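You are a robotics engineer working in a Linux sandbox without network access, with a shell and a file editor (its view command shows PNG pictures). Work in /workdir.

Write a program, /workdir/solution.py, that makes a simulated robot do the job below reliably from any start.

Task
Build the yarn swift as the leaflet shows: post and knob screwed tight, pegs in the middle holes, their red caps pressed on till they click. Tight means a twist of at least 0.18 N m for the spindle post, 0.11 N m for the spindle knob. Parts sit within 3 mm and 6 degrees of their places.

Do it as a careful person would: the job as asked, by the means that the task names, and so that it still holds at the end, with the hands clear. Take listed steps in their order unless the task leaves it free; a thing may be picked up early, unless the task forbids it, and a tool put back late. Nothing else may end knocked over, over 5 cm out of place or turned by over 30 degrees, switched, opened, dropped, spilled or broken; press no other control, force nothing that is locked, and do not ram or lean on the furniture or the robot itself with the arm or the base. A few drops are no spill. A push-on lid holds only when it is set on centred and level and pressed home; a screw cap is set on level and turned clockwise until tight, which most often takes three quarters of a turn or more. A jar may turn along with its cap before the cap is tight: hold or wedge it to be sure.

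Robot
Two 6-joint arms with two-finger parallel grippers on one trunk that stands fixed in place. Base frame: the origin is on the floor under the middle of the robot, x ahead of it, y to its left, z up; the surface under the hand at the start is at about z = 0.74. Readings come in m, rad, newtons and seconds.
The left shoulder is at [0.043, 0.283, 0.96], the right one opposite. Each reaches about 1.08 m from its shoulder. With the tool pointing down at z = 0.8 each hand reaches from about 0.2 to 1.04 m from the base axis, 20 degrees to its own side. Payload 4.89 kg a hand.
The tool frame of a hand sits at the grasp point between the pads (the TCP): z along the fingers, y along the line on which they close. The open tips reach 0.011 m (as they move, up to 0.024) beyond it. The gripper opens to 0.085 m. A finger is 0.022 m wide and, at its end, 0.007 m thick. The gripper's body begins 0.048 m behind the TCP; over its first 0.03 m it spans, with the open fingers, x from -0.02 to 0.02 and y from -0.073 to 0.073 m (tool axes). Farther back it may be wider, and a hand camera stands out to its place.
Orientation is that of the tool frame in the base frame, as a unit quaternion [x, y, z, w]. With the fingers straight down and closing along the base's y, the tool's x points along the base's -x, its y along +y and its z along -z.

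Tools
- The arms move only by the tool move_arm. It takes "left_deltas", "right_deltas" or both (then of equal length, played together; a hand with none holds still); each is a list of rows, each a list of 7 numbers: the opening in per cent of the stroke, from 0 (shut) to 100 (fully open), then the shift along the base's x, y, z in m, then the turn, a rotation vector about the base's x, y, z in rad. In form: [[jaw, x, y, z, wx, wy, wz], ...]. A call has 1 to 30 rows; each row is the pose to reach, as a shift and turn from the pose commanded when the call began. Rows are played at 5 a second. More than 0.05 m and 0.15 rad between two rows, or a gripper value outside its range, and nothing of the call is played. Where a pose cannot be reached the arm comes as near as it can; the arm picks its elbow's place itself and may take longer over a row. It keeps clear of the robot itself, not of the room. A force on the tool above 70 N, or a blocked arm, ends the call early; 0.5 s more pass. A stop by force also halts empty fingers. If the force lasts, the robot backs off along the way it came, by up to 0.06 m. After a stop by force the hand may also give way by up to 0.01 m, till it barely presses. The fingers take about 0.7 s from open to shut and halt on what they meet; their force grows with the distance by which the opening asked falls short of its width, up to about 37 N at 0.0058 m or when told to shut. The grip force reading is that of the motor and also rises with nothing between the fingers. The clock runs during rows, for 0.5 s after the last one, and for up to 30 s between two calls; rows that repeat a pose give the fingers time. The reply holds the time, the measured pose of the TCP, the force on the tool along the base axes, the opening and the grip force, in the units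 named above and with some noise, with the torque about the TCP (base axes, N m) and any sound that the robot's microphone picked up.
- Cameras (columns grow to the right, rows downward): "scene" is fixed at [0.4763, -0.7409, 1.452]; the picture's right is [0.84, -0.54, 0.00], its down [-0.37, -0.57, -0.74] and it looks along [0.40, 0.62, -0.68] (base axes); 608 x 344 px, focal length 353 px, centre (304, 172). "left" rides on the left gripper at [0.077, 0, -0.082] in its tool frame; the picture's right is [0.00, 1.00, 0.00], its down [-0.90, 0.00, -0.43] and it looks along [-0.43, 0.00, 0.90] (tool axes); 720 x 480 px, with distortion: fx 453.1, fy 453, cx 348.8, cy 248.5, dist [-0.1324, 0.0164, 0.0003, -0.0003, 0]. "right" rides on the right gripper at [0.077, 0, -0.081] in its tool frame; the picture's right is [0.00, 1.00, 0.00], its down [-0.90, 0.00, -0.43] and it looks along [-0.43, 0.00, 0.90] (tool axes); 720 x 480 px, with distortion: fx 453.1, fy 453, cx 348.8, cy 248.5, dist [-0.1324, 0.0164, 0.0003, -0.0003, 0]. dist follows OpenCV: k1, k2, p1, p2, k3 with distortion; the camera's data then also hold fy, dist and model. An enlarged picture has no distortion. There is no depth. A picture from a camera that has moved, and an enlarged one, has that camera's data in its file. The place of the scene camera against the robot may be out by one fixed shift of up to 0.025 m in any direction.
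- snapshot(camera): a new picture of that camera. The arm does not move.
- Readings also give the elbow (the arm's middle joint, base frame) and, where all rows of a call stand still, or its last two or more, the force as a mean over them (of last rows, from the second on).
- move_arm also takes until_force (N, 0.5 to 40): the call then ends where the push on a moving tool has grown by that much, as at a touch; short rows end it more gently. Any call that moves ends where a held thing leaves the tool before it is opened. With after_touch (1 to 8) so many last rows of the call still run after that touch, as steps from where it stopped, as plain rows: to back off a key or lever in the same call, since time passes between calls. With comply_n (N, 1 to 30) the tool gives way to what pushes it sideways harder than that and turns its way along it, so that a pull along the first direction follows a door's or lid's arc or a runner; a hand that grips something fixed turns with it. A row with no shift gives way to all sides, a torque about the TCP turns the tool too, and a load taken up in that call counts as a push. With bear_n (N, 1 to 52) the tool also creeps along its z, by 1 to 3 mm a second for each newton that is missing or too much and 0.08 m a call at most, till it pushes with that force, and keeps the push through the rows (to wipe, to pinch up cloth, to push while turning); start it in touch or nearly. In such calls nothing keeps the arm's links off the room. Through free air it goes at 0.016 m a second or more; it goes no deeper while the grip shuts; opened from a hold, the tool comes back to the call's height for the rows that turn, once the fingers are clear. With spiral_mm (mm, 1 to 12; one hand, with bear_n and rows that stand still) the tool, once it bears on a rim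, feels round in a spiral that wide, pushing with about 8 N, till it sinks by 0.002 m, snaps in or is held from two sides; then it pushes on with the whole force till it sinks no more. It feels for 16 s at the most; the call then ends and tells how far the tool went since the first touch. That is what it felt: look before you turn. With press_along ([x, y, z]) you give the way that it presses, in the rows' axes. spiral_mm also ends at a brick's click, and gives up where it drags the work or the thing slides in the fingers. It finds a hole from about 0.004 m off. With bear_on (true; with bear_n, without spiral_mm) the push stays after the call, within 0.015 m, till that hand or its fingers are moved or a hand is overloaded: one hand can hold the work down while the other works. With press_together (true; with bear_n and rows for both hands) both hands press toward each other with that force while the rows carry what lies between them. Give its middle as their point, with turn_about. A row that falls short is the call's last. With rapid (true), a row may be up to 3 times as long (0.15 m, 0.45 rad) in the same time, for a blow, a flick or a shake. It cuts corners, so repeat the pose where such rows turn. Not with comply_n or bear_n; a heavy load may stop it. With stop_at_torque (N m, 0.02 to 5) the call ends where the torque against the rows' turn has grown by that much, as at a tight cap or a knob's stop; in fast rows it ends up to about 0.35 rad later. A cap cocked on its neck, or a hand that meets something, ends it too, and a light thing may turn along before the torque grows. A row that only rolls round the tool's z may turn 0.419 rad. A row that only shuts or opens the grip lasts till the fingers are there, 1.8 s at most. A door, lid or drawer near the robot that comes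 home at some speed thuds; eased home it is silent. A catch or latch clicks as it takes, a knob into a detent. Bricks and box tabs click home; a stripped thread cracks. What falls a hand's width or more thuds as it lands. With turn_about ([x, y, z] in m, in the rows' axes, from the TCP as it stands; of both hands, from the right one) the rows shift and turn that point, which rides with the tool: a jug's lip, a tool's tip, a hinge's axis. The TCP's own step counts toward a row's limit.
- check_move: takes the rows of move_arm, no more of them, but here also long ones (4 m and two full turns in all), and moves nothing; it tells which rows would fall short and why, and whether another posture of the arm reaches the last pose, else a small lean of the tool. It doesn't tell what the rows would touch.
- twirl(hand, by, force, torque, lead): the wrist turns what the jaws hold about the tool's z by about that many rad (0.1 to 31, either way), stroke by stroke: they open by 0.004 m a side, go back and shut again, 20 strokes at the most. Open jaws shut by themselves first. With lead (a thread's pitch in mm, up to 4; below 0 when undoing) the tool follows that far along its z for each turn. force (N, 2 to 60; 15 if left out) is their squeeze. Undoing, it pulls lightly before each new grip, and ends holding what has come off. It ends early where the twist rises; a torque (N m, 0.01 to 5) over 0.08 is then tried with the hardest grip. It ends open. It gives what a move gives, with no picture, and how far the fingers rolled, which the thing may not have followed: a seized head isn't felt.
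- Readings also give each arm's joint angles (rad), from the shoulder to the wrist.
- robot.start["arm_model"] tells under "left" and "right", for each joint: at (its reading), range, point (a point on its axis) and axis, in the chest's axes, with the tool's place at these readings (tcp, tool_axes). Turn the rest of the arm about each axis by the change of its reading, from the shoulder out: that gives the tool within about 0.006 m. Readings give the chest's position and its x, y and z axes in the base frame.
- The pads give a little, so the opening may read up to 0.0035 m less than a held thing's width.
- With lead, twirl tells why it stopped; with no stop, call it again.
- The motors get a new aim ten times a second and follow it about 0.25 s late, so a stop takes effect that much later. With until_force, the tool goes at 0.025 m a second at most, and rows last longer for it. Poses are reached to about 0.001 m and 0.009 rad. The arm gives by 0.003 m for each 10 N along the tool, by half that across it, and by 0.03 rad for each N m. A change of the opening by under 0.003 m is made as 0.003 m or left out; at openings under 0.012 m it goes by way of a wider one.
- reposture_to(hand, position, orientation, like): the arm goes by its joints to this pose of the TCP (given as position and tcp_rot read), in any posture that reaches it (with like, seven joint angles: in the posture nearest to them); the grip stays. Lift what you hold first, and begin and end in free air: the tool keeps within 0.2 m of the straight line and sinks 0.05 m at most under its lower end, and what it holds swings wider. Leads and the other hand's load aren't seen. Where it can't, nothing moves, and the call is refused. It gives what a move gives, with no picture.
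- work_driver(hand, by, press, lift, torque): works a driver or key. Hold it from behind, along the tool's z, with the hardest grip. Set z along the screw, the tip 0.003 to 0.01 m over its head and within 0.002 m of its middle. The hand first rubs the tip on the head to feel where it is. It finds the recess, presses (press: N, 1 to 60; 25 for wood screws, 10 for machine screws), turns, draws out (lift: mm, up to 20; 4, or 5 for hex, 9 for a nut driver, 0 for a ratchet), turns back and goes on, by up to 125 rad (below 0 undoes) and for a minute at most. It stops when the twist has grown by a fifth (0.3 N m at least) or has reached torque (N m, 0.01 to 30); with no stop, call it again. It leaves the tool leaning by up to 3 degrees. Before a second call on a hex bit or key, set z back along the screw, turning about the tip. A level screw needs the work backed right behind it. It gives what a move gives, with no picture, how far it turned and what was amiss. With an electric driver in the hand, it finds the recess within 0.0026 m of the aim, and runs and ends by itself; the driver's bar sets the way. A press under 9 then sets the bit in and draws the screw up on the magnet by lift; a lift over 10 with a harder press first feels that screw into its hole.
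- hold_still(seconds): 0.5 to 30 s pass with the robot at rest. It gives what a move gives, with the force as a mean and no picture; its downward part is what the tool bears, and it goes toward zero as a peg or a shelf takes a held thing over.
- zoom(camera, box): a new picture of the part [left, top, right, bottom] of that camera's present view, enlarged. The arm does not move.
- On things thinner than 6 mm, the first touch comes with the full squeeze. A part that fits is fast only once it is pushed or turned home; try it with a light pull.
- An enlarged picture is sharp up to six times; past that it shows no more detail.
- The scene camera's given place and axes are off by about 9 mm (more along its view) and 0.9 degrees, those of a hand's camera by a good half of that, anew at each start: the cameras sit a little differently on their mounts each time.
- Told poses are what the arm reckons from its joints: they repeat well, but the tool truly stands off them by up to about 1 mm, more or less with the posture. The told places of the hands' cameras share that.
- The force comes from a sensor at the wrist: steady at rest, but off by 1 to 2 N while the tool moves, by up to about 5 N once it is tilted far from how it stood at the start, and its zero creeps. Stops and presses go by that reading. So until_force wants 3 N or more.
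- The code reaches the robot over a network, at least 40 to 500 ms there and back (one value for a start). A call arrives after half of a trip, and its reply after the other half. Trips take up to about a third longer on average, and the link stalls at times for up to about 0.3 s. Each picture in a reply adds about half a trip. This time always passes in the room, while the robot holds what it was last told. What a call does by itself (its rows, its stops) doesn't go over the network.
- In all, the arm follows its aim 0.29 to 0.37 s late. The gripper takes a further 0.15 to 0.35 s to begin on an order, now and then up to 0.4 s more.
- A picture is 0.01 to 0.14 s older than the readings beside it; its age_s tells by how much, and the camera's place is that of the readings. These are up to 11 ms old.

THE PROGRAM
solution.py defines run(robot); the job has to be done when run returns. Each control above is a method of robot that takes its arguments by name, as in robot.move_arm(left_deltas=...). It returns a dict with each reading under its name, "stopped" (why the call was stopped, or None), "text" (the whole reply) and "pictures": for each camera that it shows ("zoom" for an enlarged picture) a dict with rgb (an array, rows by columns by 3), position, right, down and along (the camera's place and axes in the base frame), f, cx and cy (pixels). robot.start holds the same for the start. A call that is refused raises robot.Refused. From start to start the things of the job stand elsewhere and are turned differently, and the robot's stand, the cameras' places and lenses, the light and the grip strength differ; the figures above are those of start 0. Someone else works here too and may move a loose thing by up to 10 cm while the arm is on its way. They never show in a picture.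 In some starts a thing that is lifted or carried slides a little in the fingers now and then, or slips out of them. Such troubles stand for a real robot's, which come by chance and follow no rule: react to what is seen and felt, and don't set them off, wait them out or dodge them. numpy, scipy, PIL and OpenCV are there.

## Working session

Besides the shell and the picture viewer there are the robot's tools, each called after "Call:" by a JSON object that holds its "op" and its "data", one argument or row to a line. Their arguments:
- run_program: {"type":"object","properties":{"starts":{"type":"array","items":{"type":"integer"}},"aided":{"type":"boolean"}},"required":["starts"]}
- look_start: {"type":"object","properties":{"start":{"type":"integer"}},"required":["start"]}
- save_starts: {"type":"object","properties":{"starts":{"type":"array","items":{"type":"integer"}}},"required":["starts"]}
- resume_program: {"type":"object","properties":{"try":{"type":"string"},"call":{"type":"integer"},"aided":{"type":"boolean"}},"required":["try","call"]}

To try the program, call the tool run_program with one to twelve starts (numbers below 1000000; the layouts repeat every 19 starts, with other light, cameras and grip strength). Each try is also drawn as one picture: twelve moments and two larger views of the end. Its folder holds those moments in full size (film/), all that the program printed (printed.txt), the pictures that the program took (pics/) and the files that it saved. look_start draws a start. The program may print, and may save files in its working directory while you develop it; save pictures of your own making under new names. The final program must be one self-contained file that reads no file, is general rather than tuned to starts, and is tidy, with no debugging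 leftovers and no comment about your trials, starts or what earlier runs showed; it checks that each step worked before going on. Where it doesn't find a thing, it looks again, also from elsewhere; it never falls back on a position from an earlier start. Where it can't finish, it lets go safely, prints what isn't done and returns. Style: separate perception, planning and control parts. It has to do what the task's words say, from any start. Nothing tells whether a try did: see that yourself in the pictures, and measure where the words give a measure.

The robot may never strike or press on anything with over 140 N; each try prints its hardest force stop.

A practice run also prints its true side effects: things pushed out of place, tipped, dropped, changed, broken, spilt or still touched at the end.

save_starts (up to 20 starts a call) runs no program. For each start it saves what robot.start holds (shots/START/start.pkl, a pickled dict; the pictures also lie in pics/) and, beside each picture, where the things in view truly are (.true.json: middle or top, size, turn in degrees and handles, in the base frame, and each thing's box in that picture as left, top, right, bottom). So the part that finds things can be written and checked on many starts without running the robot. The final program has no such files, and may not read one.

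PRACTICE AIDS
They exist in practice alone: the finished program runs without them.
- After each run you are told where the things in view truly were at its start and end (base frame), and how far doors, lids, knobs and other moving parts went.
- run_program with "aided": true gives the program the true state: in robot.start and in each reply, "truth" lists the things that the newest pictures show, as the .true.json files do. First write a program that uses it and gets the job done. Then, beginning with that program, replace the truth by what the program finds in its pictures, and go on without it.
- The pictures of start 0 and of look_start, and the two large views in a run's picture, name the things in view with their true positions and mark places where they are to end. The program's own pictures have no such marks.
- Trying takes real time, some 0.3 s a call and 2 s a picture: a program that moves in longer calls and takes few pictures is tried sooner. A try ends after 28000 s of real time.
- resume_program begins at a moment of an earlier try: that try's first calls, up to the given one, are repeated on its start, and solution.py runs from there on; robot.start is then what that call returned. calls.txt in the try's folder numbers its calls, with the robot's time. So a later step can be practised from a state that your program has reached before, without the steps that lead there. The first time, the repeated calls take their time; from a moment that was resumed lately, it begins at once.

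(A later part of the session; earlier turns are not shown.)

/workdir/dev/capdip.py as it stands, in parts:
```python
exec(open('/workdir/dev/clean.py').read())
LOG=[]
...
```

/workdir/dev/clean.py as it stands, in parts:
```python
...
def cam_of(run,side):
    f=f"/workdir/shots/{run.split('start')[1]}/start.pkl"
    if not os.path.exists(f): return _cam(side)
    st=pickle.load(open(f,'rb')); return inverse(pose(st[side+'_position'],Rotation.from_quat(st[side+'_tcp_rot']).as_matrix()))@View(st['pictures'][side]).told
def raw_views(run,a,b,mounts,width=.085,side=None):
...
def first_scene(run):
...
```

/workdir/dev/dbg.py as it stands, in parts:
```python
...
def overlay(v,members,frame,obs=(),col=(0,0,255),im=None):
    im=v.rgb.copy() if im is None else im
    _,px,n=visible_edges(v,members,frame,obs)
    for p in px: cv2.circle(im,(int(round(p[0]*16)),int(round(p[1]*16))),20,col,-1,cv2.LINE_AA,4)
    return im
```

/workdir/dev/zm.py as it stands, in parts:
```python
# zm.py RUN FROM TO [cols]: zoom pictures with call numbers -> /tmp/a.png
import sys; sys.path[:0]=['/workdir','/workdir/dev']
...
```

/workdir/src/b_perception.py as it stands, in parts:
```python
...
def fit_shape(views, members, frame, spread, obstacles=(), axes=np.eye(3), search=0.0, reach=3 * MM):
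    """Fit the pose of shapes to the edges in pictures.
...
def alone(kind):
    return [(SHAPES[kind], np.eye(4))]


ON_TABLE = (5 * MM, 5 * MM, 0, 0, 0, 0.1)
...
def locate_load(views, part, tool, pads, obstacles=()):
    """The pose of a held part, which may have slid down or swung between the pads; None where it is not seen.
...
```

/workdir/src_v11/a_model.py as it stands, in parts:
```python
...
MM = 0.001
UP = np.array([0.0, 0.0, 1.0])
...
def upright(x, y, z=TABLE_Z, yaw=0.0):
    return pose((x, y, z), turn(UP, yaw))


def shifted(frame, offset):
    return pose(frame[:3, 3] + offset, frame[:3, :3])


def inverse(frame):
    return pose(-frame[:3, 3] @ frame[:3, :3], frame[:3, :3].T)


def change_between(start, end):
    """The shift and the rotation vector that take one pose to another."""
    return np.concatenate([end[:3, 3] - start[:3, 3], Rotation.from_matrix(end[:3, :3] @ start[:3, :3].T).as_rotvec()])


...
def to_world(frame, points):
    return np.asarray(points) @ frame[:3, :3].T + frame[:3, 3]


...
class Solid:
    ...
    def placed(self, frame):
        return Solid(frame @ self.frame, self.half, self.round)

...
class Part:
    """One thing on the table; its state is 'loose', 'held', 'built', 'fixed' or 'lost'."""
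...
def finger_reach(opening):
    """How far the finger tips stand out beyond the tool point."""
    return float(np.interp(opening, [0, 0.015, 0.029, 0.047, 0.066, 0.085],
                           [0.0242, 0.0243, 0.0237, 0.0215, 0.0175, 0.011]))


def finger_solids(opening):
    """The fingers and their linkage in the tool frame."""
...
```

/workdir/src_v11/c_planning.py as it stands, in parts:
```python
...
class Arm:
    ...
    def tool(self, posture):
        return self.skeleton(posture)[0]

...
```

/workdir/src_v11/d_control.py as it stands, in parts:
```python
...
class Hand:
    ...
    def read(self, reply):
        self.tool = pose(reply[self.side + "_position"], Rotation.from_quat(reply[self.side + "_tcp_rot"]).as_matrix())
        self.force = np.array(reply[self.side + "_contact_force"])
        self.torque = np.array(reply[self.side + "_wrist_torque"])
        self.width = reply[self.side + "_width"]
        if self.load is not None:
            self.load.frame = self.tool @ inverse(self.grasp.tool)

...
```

```bash
cd /workdir && cat > /tmp/t6.py <<'EOF'
exec(open('/workdir/dev/clean.py').read())
run='056_start41'
s,m=first_scene(run); ims=[]
for c0,cs in ((616,(621,623,629)),(730,(735,738,744))):
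    v0=raw_views(run,c0,c0,m,side='right')[0]
    d=v0.frame[:3,:3]@np.append(((np.array([360,240])-v0.centre)/v0.focal),1); p=v0.eye+d*(.75-v0.eye[2])/d[2]
    f0=fit_shape([v0],alone('cap'),upright(*p[:2]),ON_TABLE,search=6*MM,reach=2*MM); print(c0,f0.frame[:3,3],f0.support)
    g=None
    for c in cs:
        v=raw_views(run,c,c,m,side='right')[0]; tool=v.told@inverse(cam_of(run,'right')); v.fingers=[x.placed(tool) for x in finger_solids(.0232)]
        if g is None: g=inverse(tool)@shifted(f0.frame,UP*.055); print('tool',tool[:3,2],'cap in tool',g[:3,3]*1000)
        part=Part('cap',tool@g); pads=to_world(tool,(0,0,finger_reach(.0232)-.01))
        f=locate_load([v],part,tool,pads); 
        free=fit_shape([v],alone('cap'),f,(3*MM,MM,5*MM,0,0,0),(),tool[:3,:3],reach=2*MM); print('   free',change_between(f,free.frame)[:3]@tool[:3,:3]*1000,free.support)
        g=inverse(tool)@f; print(c,'world',f[:3,3]*1000)
        ims.append(overlay(v,alone('cap'),f,col=(0,255,0))[100:360,230:490])
cv2.imwrite('/tmp/a.png',cv2.resize(np.vstack([np.hstack(ims[:3]),np.hstack(ims[3:])])[...,::-1],None,fx=2,fy=2))
EOF
python3 /tmp/t6.py
```

```text
616 [ 0.94 -0.22  0.74] 1.0
tool [ 0.15 -0.   -0.99] cap in tool [ 3.86  0.37 25.96]
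in hand cap [-1.86  0.04  0.   -0.   -0.    0.  ] 0.7843137254901961 51
   slid? [ 0.17  0.2  -3.25 -0.   -0.   -0.05] 0.98 50
   firm
   free [ 2.78  0.18 -4.14] 0.98
621 world [ 943.77 -215.94  795.28]
in hand cap [ 0.06 -0.03 -0.    0.    0.   -0.01] 0.8269230769230769 52
   free [ 2.52  0.19 -3.79] 0.9
623 world [ 862.43 -122.87  936.22]
in hand cap [-1.27 -0.04  0.    0.    0.   -0.2 ] 0.673469387755102 49
   slid? [ 0.08 -0.16 -1.29 -0.    0.   -0.21] 0.7 50
   SLID
   free [ 2.61  0.33 -2.74] 0.94
629 world [ 831.66 -129.16  911.62]
730 [ 1.05 -0.41  0.74] 0.891566265060241
tool [ 0.3   0.   -0.95] cap in tool [ 2.94 -0.35 27.68]
in hand cap [ 2.19  0.96 -0.   -0.   -0.    0.01] 0.7647058823529411 51
   slid? [ 0.87  0.88  1.51 -0.    0.   -0.01] 0.7551020408163265 49
   SLID
   free [ 4.63  0.08 -4.89] 0.9607843137254902
735 world [1045.05 -411.17  793.3 ]
in hand cap [ 1.53 -0.03  0.    0.    0.   -0.35] 0.6862745098039216 51
   slid? [-0.13  0.13  2.85  0.    0.    0.13] 0.8269230769230769 52
   SLID
   free [-0.69 -0.05  0.99] 0.9245283018867925
738 world [ 863.88 -128.31  931.7 ]
in hand cap [-0.13 -0.11 -0.    0.   -0.   -0.23] 0.8269230769230769 52
   free [ 4.36  0.07 -7.13] 0.9411764705882353
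744 world [ 834.1  -133.24  905.57]
```

View /tmp/a.png

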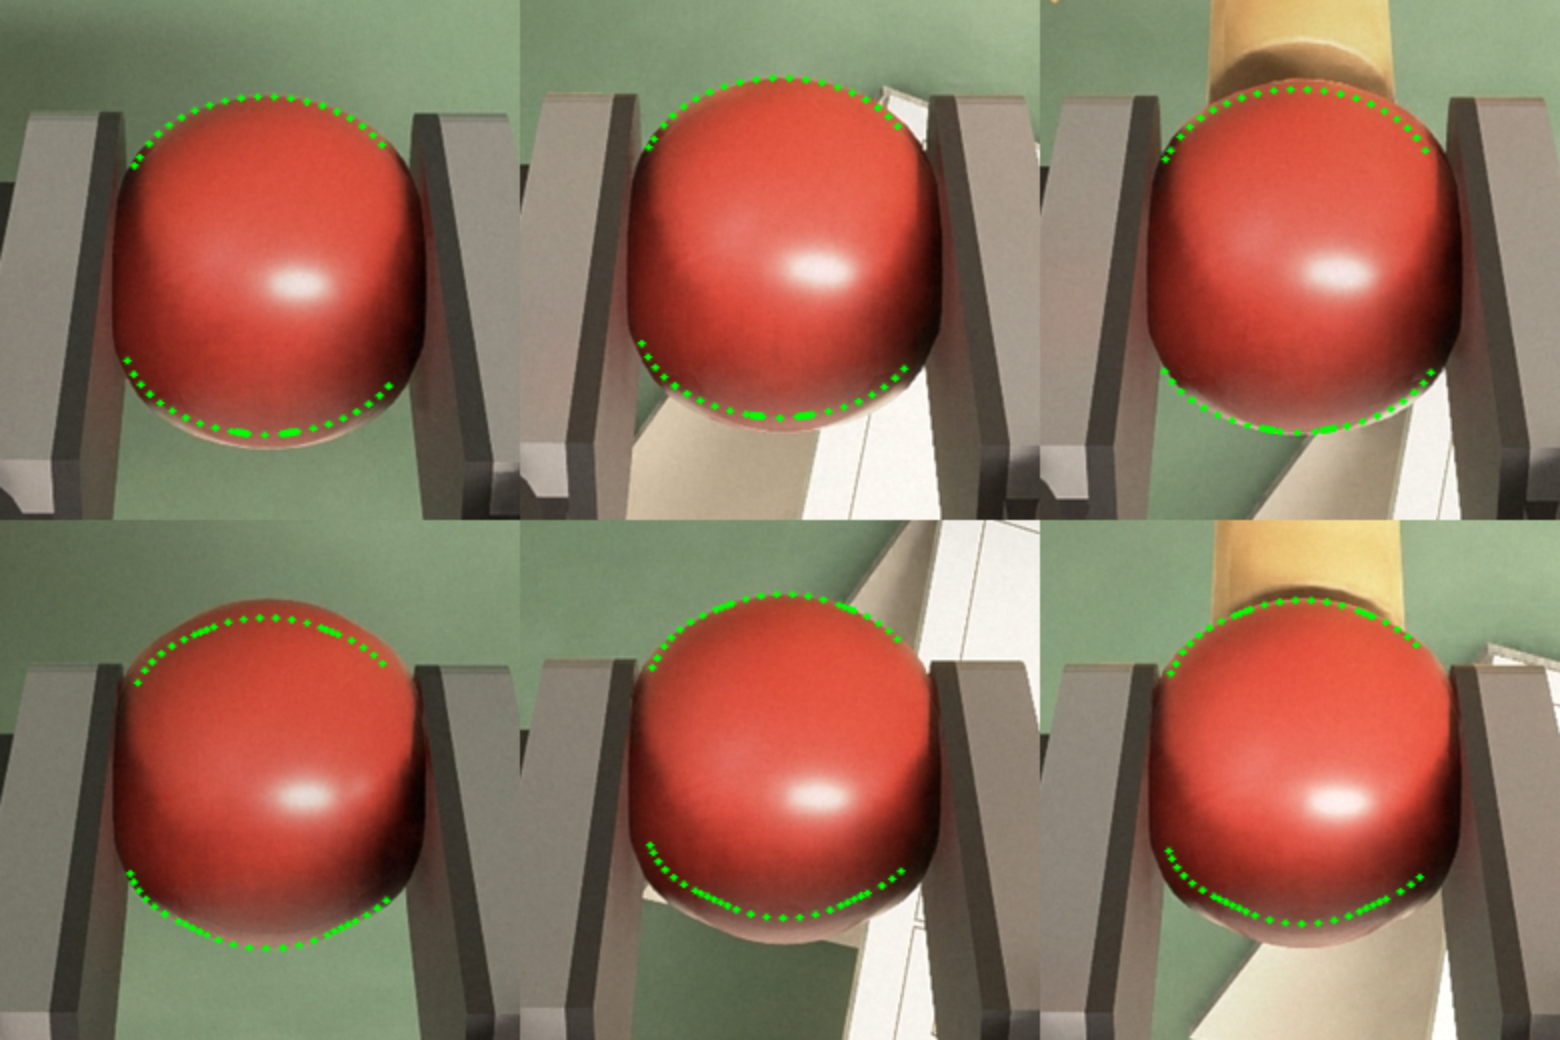

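```bash
cd /workdir && ls && wc -l src/*.py && cmp solution.py final_v1.py && echo same && diff -rq src src_v11; cat final.sh build.sh
```

```text
build.sh
dev
exp
final.sh
final_v1.py
pics
res.sh
resm.sh
runs
shots
solution.py
src
src_v1
src_v10
src_v11
src_v2
src_v3
src_v4
src_v5
src_v6
src_v7
src_v8
src_v9
start0
tools.py
   427 src/a_model.py
   767 src/b_perception.py
   945 src/c_planning.py
   321 src/d_control.py
   454 src/e_job.py
  2914 total
same
Files src/b_perception.py and src_v11/b_perception.py differ
#!/bin/bash
# final.sh [out]: the clean program, without the logging lines
cd /workdir; out=${1:-solution.py}
cat src/[a-e]_*.py | grep -v '^ *note(' | grep -v '^ *save_state(self)$' > $out
python3 -c "import ast;ast.parse(open('$out').read())"; grep -n 'note(\|save_state' $out; wc -l $out
#!/bin/bash
# build.sh [extra file]: concatenates src into solution.py; with an extra file, appends it (experiments)
cd /workdir; cat src/[a-e]_*.py $@ > solution.py; python3 -c "import ast;ast.parse(open('/workdir/solution.py').read())"
```

```bash
cd /workdir && cat src/e_job.py
```

```text
# ======================================================================================
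# The job
# ======================================================================================

# Rounds of places to look at the table from: x, distance to the arm's own side, z, and the tool's tilt.
SURVEY_ROUNDS = (((0.62, 0.50, 1.17, 0.0), (0.78, 0.50, 1.17, 0.1), (0.78, 0.14, 1.17, 0.1), (0.62, 0.14, 1.17, 0.0)),
                 ((0.50, 0.32, 1.10, 0.3), (0.70, 0.66, 1.12, 0.2), (0.88, 0.60, 1.12, 0.4), (0.88, 0.32, 1.15, 0.4),
                  (0.70, 0.00, 1.12, 0.4)))
# Looks at the washers: the tool's lean, tilt and roll, its distance, and how far it stands aside.
CALIBRATION_LOOKS = ((0, 0, 0, 0.24, 0.10), (0, 0, 0, 0.24, -0.10), (0.35, 0, 0, 0.15, 0), (0, 0, 1.5, 0.14, 0),
                     (0, 0, 0, 0.14, 0), (0, 0, -1.5, 0.14, 0), (-0.35, 0, 0, 0.15, 0), (0, 0.25, 0, 0.18, 0))
# The heights over its place to which a part is lowered, and below which it has found its way in.
LOWERING = {**dict.fromkeys([*BARS, "spacer"], (-3 * MM, 3 * MM)), **dict.fromkeys(TWISTS, (-3 * MM, 7.5 * MM)),
            "washer": (-3 * MM, 8 * MM), "peg": (0.7 * MM, 8 * MM), "cap": (1.8 * MM, 5.5 * MM)}
# How far outward of its hole's middle a peg is aimed, attempt by attempt: on the inner side its foot jams.
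PEG_BIASES = (0.35 * MM, 0.05 * MM, 0.6 * MM, 0.2 * MM, 0.45 * MM)
PEG_STARTED = 11.5 * MM
MOST_STEPS, MOST_TROUBLES, MOST_DEAD_ENDS = 90, 14, 3


class Workshop:
    """The hands at the table: how they get about and how they look at things."""

    def __init__(self, robot):
        self.link = Link(robot)
        self.hands = {side: Hand(self.link, side) for side in ("left", "right")}
        self.scene = Scene()
        self.planner = Planner(self.scene, [hand.arm for hand in self.hands.values()])

    def travel(self, hand, tool, opening=None, parking=True):
        """Take a hand through free air to a pose, with the other one out of the way."""
        goal = hand.arm.posture(tool, 0.05)
        if goal is None:
            raise Trouble(f"a pose is out of the {hand.side} arm's reach")
        other = next(other for other in self.hands.values() if other is not hand)
        if parking:
            self.park(other)
        load = [] if other.load is None else other.load.solids()
        room = self.planner.room(more=arm_as_solids(other.arm, other.posture, other.width) + load)
        opening = hand.opening if opening is None else opening
        carried = hand.carried() if hand.load else np.vstack([hand.carried(), hand_spheres(round(opening, 3))])
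        stops = room.route(hand.arm, hand.posture, goal, carried)
        if stops is None:
            raise Trouble(f"there is no free way for the {hand.side} arm")
        hand.opening = opening
        hand.follow(stops)

    def park(self, hand):
        rest = pose((0.50, 0.52 * hand.arm.sign, 1.10), TOOL_DOWN)
        if np.linalg.norm(hand.tool[:3, 3] - rest[:3, 3]) > 0.02:
            self.travel(hand, rest, parking=False)

    def wide_views(self, hand, stops):
        views = []
        for x, y, z, tilt in stops:
            self.travel(hand, pose((x, y * hand.arm.sign, z), tool_rotation(0, tilt)))
            if hand.opening < JAW_STROKE - MM:
                hand.set_jaws(JAW_STROKE)
            views.append(hand.snapshot())
        return views

    def calibrate(self, hand, washers):
        """Look at the washers from several sides to learn how the hand's camera sits; give their poses."""
        views = []
        for farther, enough in ((0.0, 0.65), (0.03, 0.4)):
            middle = (washers[0][:3, 3] + washers[1][:3, 3]) / 2
            for lean, tilt, roll, distance, aside in CALIBRATION_LOOKS:
                twist = turn((1, 0, 0), lean) @ turn(UP, roll)
                tool = viewpoint(hand.arm, middle, distance + farther, aside, tilt, twist)
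                if tool is not None:
                    self.travel(hand, tool)
                    views.append(hand.close_up(middle, 0.062))
            mount, found, support = calibrate(views, washers, hand.mount)
            note(hand.side, mount * 1000, [w[:3, 3] * 1000 for w in found], support)
            if support > enough:
                hand.mount = mount
                return found
        raise Trouble(f"the {hand.side} camera could not be calibrated")

    def first_look(self):
        """Find the washers, calibrate the cameras on them, and then find everything else."""
        views, washers = {side: [] for side in self.hands}, []
        for stops in SURVEY_ROUNDS:
            for side, hand in self.hands.items():
                views[side] += self.wide_views(hand, stops)
            every = views["left"] + views["right"]
            if not washers and len(found := find_washers(every)) == 2:
                self.scene.leaflet, washers = find_leaflet(every), found
                for side in ("right", "left"):
                    washers = self.calibrate(self.hands[side], washers)
                    for view in views[side]:
                        view.mount_on(self.hands[side].mount)
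            if washers:
                find_fixtures(self.scene, every, washers)
                find_lost(self.scene, every)
                if not self.scene.in_state("lost"):
                    return
        raise Trouble("not found: " + ", ".join(part.kind for part in self.scene.in_state("lost")))

    def survey(self):
        """Look over the whole table again, and from further places where something is missing."""
        views = []
        for stops in SURVEY_ROUNDS:
            for hand in self.hands.values():
                views += self.wide_views(hand, stops)
            update_scene(self.scene, views)
            note("survey lost", [p.kind for p in self.scene.in_state("lost")])
            if not self.scene.in_state("lost"):
                return

    def look_at_swift(self, hand):
        tool = viewpoint(hand.arm, self.scene.base[:3, 3], 0.33)
        if tool is not None:
            self.travel(hand, tool)
        if not refit_swift(self.scene, [hand.snapshot()]):
            raise Trouble("the swift is not where it was")

    def check_load(self, hand):
        frame = locate_load(hand.views_of(hand.load), hand.load, hand.tool, hand.pads)
        if frame is None:
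            raise Trouble(f"the {hand.load.kind} does not sit right between the fingers")
        hand.hold_at(frame)


class Builder(Workshop):
    """Carries out the planner's moves until the swift stands."""

    # Taking and leaving parts

    def approach(self, hand, move, parking=True):
        """Go over a part and look where it is exactly; give the tool's pose for the grasp."""
        part, grasp = move.part, move.grasp
        note("PICK", part.kind, "seat" if move.seat else "by", hand.side, grasp.cost, move.cost, part.frame[:3, 3], hand.arm.posture(grasp.at(part.frame)))
        self.travel(hand, hover_over(hand.arm, grasp.at(part.frame), HOVER), grasp.opening, parking)
        frame = locate_part(self.scene, hand.views_of(part), part)
        if frame is None:
            if part.state == "loose":
                part.settle(None)
            raise Trouble(f"the {part.kind} is not where it was")
        change, part.frame = change_between(part.frame, frame), frame
        if np.linalg.norm(change[:3]) > 0.012 or np.linalg.norm(change[3:]) > 0.3:
            raise Surprise(f"the {part.kind} lies another way")
        hand.slide(hover_over(hand.arm, grasp.at(frame), 0.05))
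        return grasp.at(frame)

    def straddle(self, hand, move):
        """Come down with a finger on either side of a part."""
        tool = self.approach(hand, move)
        stopped = hand.slide(tool, 5 * MM, until_force=6)
        note(" down", stopped, (hand.tool - tool)[:3, 3] * 1000)
        if stopped and hand.tool[2, 3] > tool[2, 3] + 2 * MM:
            raise Trouble(f"something is in the way to the {move.part.kind}")

    def grip(self, hand, move):
        self.straddle(hand, move)
        if move.part.kind == "washer" and floor_under(move.part) > 0:
            hand.slide(shifted(hand.aim, -UP * 6 * MM), 1.5 * MM, until_force=3)
            note(" touched", (hand.tool - move.grasp.at(move.part.frame))[2, 3] * 1000, hand.force)
        if not hand.grip(move.grasp.width):
            hand.set_jaws(move.grasp.opening)
            raise Trouble(f"the {move.part.kind} could not be gripped")
        note(" closed", hand.width * 1000, hand.force)

    def leave(self, hand, frame):
        hand.let_go(frame)
        hand.rise()
        hand.refine_aim()

    def push_along(self, hand, move, force):
        """Follow a move's way with the fingers about its bar; give where that ends, or None if it is blocked."""
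        error = move.part.frame @ inverse(move.drag[0])
        tools = drag_tools(move.grasp, [error @ frame for frame in move.drag])
        stopped = hand.play(tools[1:] + tools[-1:], until_force=force)
        note(" dragged", stopped, hand.force)
        return None if stopped else error @ move.goal

    def drag(self, hand, move):
        """Pull a bar or the whole swift over the table."""
        self.grip(hand, move)
        start = hand.tool
        frame = self.push_along(hand, move, 18)
        hand.set_jaws(move.grasp.width + RELEASE_PLAY)
        if move.seat is None:
            move.part.settle(frame)
        else:
            self.scene.shift_swift((hand.tool - start)[:3, 3] * (1, 1, 0))
        if frame is None:
            raise Trouble(f"the {move.part.kind} met something")
        hand.rise(step=6 * MM)
        if move.seat is not None:
            self.survey()

    def nudge(self, hand, move):
        """Push a part over the table with shut fingers, and look where it has gone."""
        self.straddle(hand, move)
        self.push_along(hand, move, 6)
        move.part.settle(None)
        hand.slide(shifted(hand.aim, 0.1 * (move.drag[0] - move.goal)[:3, 3]))
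        hand.rise(step=6 * MM)
        self.survey()

    def turn_arms(self, hand, move):
        """Nudge the swift's arms round without gripping them, so that they do not rock."""
        self.straddle(hand, move)
        frame = self.push_along(hand, move, 6)
        if frame is None:
            raise Trouble("the swift's arms met something")
        self.scene.move_swift(self.scene.base, frame @ inverse(move.seat.place))
        hand.rise(step=6 * MM)
        self.look_at_swift(hand)

    def set_down(self, hand, goal, sure=True):
        """Put the load on the table or into its rack; when not sure, leave it wherever it touches."""
        kind = hand.load.kind
        self.travel(hand, hover_over(hand.arm, goal @ hand.grasp.tool, 0.045))
        if sure:
            self.check_load(hand)
        short = hand.lower(goal, 0.035, -3 * MM)
        if kind == "peg" and short > 3 * MM:
            short = hand.feel_for_hole(goal)
        if short > 4 * MM + hand.grasp.drop and sure:
            raise Trouble(f"something is in the way of the {kind}")
        self.leave(hand, shifted(goal, (hand.load.frame - goal)[:3, 3] * (1, 1, 0)))

    def hand_over(self, giver, move):
        """Hold a bar up for the other hand, which takes it over its top face and lays it down."""
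        part, taker, grasp = move.part, self.hands[move.partner.arm.side], move.partner.grasp
        self.travel(giver, move.goal @ giver.grasp.tool)
        self.check_load(giver)
        giver.slide(move.goal @ giver.grasp.tool)
        self.travel(taker, drawn_back(grasp.at(part.frame)), grasp.opening, parking=False)
        if taker.slide(grasp.at(part.frame), 5 * MM, until_force=6) or not taker.grip(grasp.width):
            taker.withdraw(grasp.opening)
            raise Trouble(f"the {part.kind} could not be taken over")
        note(" TAKEN OVER", taker.width * 1000, taker.force, giver.force)
        giver.load = None
        taker.take_on(part, grasp)
        part.origin = move.partner.goal
        giver.withdraw(move.grasp.opening)
        self.set_down(taker, move.partner.goal)

    # Putting parts into the swift

    def bring(self, hand, seat, twin):
        """Take the load over its seat and look at both; give the pose that it has to take."""
        scene, room = self.scene, self.planner.room()
        over = shifted(scene.place_of(seat) @ twin @ hand.grasp.tool, UP * (seat.entry + 0.02))
        self.travel(hand, seat_viewpoint(hand.arm, room, over, mouth_of(scene, seat), seat.kind, hand.grasp))
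        self.check_load(hand)
        refit_swift(scene, [hand.snapshot()], hand.load.solids())
        view = hand.close_up(mouth_of(scene, seat), 0.035 if seat.kind == "upper base" else 0.02)
        place = locate_seat(scene, view, seat, hand.load.solids())
        if place is None:
            raise Trouble(f"the seat of the {seat.kind} is not where it was")
        tool = place @ twin @ hand.grasp.tool
        askew = seat.kind in TWISTS and (flat_distance(tool, place) > 2.5 * MM or tool[2, 2] > -0.999)
        if askew or room.gap_along(hand.arm, [shifted(tool, UP * 6 * MM)], hand_spheres(round(hand.width, 3))) < 0:
            raise Trouble(f"the {seat.kind} has to be gripped anew")
        hand.slide(shifted(tool, UP * (seat.entry + 0.02)))
        return place @ twin

    def level_off(self, hand, goal):
        """Raise a load that has slid down on its way in, so that it does not hold the swift's arm down."""
        frame = locate_load(hand.views_of(hand.load), hand.load, hand.tool, hand.pads, self.scene.solids())
        if frame is not None and frame[2, 3] < hand.load.frame[2, 3] - 2 * MM:
            note(" LEVEL OFF", (frame - hand.load.frame)[:3, 3] * 1000)
            hand.slide(shifted(hand.aim, UP * (goal[2, 3] - frame[2, 3])), 1.5 * MM)

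    def start_peg(self, hand, seat, goal, bias):
        """Bring a peg's foot just into its hole; give the pose to aim at from there, or None if that fails.

        A foot that rubs drags the arm down, which then springs back and shakes the other pegs out.
        """
        def look(measure, frame):
            view = hand.close_up(mouth_of(self.scene, seat), 0.03)
            return measure(self.scene, view, seat, frame, [solid.grown(MM) for solid in hand.load.solids()])

        outward = self.scene.rotor[:3, :3] @ seat.place[:3, 3] * (1, 1, 0) / PEG_HOLES[1]
        aim = hand.line_up(shifted(goal, bias * outward), seat.entry + 5 * MM, outward)
        arm_frame = look(steady_arm, goal)
        if arm_frame is None:
            return None
        hand.lower(aim, seat.entry + 5 * MM, PEG_STARTED)
        dip = look(dip_of_hole, arm_frame)
        note(" START PEG", bias * 1000, "dip", dip * 1000, "r", (hand.load.frame - goal)[:3, 3] @ outward * 1000)
        return aim if dip < 1.1 * MM else None

    def lower_into(self, hand, seat, goal, attempt):
        """Lower the load toward its pose in a seat; tell the height over that pose at which it ends."""
        start, end = seat.entry + 5 * MM, LOWERING[seat.kind][0]
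        if seat.kind == "peg":
            start, goal = PEG_STARTED, self.start_peg(hand, seat, goal, PEG_BIASES[attempt])
        if goal is None:
            return start
        short = hand.lower(goal, start, end)
        if seat.kind in ("peg", "cap"):
            self.level_off(hand, shifted(goal, UP * end))
            return short
        for _ in range(2):
            short = hand.feel_for_hole(goal) if short > LOWERING[seat.kind][1] else short
        if short < seat.entry:
            self.scene.shift_swift((hand.load.frame - goal)[:3, 3] * (1, 1, 0))
        return short

    def insert(self, hand, move):
        """Lower the load into its seat, looking again where it misses; give the pose that it has there."""
        seat = move.seat
        twin = pose(rotation=(inverse(self.scene.place_of(seat)) @ move.goal)[:3, :3])
        for attempt in range(len(PEG_BIASES) if seat.kind == "peg" else 3):
            goal = self.bring(hand, seat, twin)
            short = self.lower_into(hand, seat, goal, attempt)
            if short < LOWERING[seat.kind][1]:
                return goal
            hand.rise(seat.entry + 0.02 - short, 2 * MM)
            self.link.check_quiet()
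        raise Trouble(f"the {seat.kind} does not go into its seat")

    def screw_on(self, hand, seat):
        """Screw down the gripped part that sits on its thread."""
        try:
            hand.screw(seat.entry - 3 * MM, TWISTS[seat.kind])
        finally:
            hand.set_jaws(hand.grasp.width + RELEASE_PLAY)
        seat.fast = True
        hand.rise()
        self.look_at_swift(hand)

    def press_on(self, moves):
        """Press caps home from above with shut fingers, all at once."""
        hands, tops = [self.hands[move.arm.side] for move in moves], []
        for hand, move in zip(hands, moves):
            tool = self.approach(hand, move, parking=hand is hands[0])
            tops.append(poke(to_world(move.part.frame, (0, 0, CAP_HEIGHT)), tool[:3, :3]))
            hand.set_jaws(0.0)
        loose = [move.seat for move in moves if not move.seat.fast]
        snaps = press_till_snaps(hands, tops, len(loose), 42)
        for i, seat in enumerate(loose):
            seat.fast, seat.presses = i < snaps, seat.presses + 1
        for hand in hands:
            hand.rise(0.03)
        if snaps < len(loose):
            raise Trouble("a cap does not click")

    def fit(self, hand, move):
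        """Build the load into the swift and look that it sits there."""
        part, seat = move.part, move.seat
        if seat.kind == "lower base":
            self.set_down(hand, move.goal)
            self.scene.move_swift(part.frame, part.frame)
            goal = part.frame
        else:
            goal = self.insert(hand, move)
        if seat.kind in TWISTS:
            hand.load = None
            self.scene.fill(seat, part)
            self.screw_on(hand, seat)
            return
        if hand.load is not None:
            self.leave(hand, goal)
        self.scene.fill(seat, part)
        frame = locate_part(self.scene, hand.views_of(part), part)
        if frame is None or flat_distance(frame, part.frame) > 5 * MM:
            raise Trouble(f"the {part.kind} is not seen in its seat")

    # The course of the job

    def choose_site(self):
        site = self.scene.site = self.planner.choose_site()
        self.scene.move_swift(site, site)

    def carry_out(self, move):
        hand, built = self.hands[move.arm.side], move.part.state == "built"
        self.link.sounds = ""
        if move.drag and built and move.seat.turns:
            self.turn_arms(hand, move)
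        elif move.drag:
            (self.drag if move.grasp.width else self.nudge)(hand, move)
        elif built and move.part.kind == "cap":
            self.press_on([move, move.partner] if move.partner else [move])
        elif built:
            self.grip(hand, move)
            hand.grasp = move.grasp
            self.screw_on(hand, move.seat)
        else:
            self.grip(hand, move)
            hand.take_on(move.part, move.grasp)
            hand.rise()
            self.check_load(hand)
            if move.partner:
                self.hand_over(hand, move)
            elif move.seat is None:
                self.set_down(hand, move.goal)
            else:
                self.fit(hand, move)
        self.link.check_quiet()

    def empty_hands(self):
        """Draw the hands up out of the work and put back what they hold."""
        for hand in self.hands.values():
            hand.back_off()
            if hand.load is not None:
                move = self.planner.put_back(hand.arm, hand.load, hand.grasp)
                self.set_down(hand, hand.load.origin if move is None else move.goal, sure=False)

    def build(self):
        """Work through the leaflet; after any trouble, and once at the end, look at everything anew."""
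        unsure, checked, troubles, dead_ends = False, False, 0, 0
        for _ in range(MOST_STEPS):
            tried = []
            try:
                if unsure:
                    self.empty_hands()
                    self.survey()
                    unsure, checked = False, True
                elif move := self.planner.next_move():
                    checked, dead_ends, tried = False, 0, [move.grasp.at(move.part.frame)]
                    self.carry_out(move)
                elif checked:
                    return
                else:
                    unsure = True
            except Trouble as trouble:
                note("TROUBLE", trouble)
                troubles, dead_ends = troubles + 1, dead_ends + (not tried)
                if troubles > MOST_TROUBLES or dead_ends > MOST_DEAD_ENDS:
                    raise
                print("Looking again:", trouble)
                unsure = not isinstance(trouble, Surprise)
                self.planner.failed += tried * unsure
            save_state(self)
        raise Trouble("the job does not get on")

    def stand_clear(self):
        self.empty_hands()
        for hand in self.hands.values():
            self.park(hand)


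def run(robot):
    builder = Builder(robot)
    try:
        builder.first_look()
        builder.choose_site()
        builder.build()
        print("The swift is built.")
    except Trouble as trouble:
        missing = [seat.kind for seat in builder.scene.seats if not seat.fast]
        print(f"Stopped, as {trouble}. Not in place: {', '.join(missing)}.")
    try:
        builder.stand_clear()
    except Trouble as trouble:
        print(f"The hands could not be parked, as {trouble}.")
```

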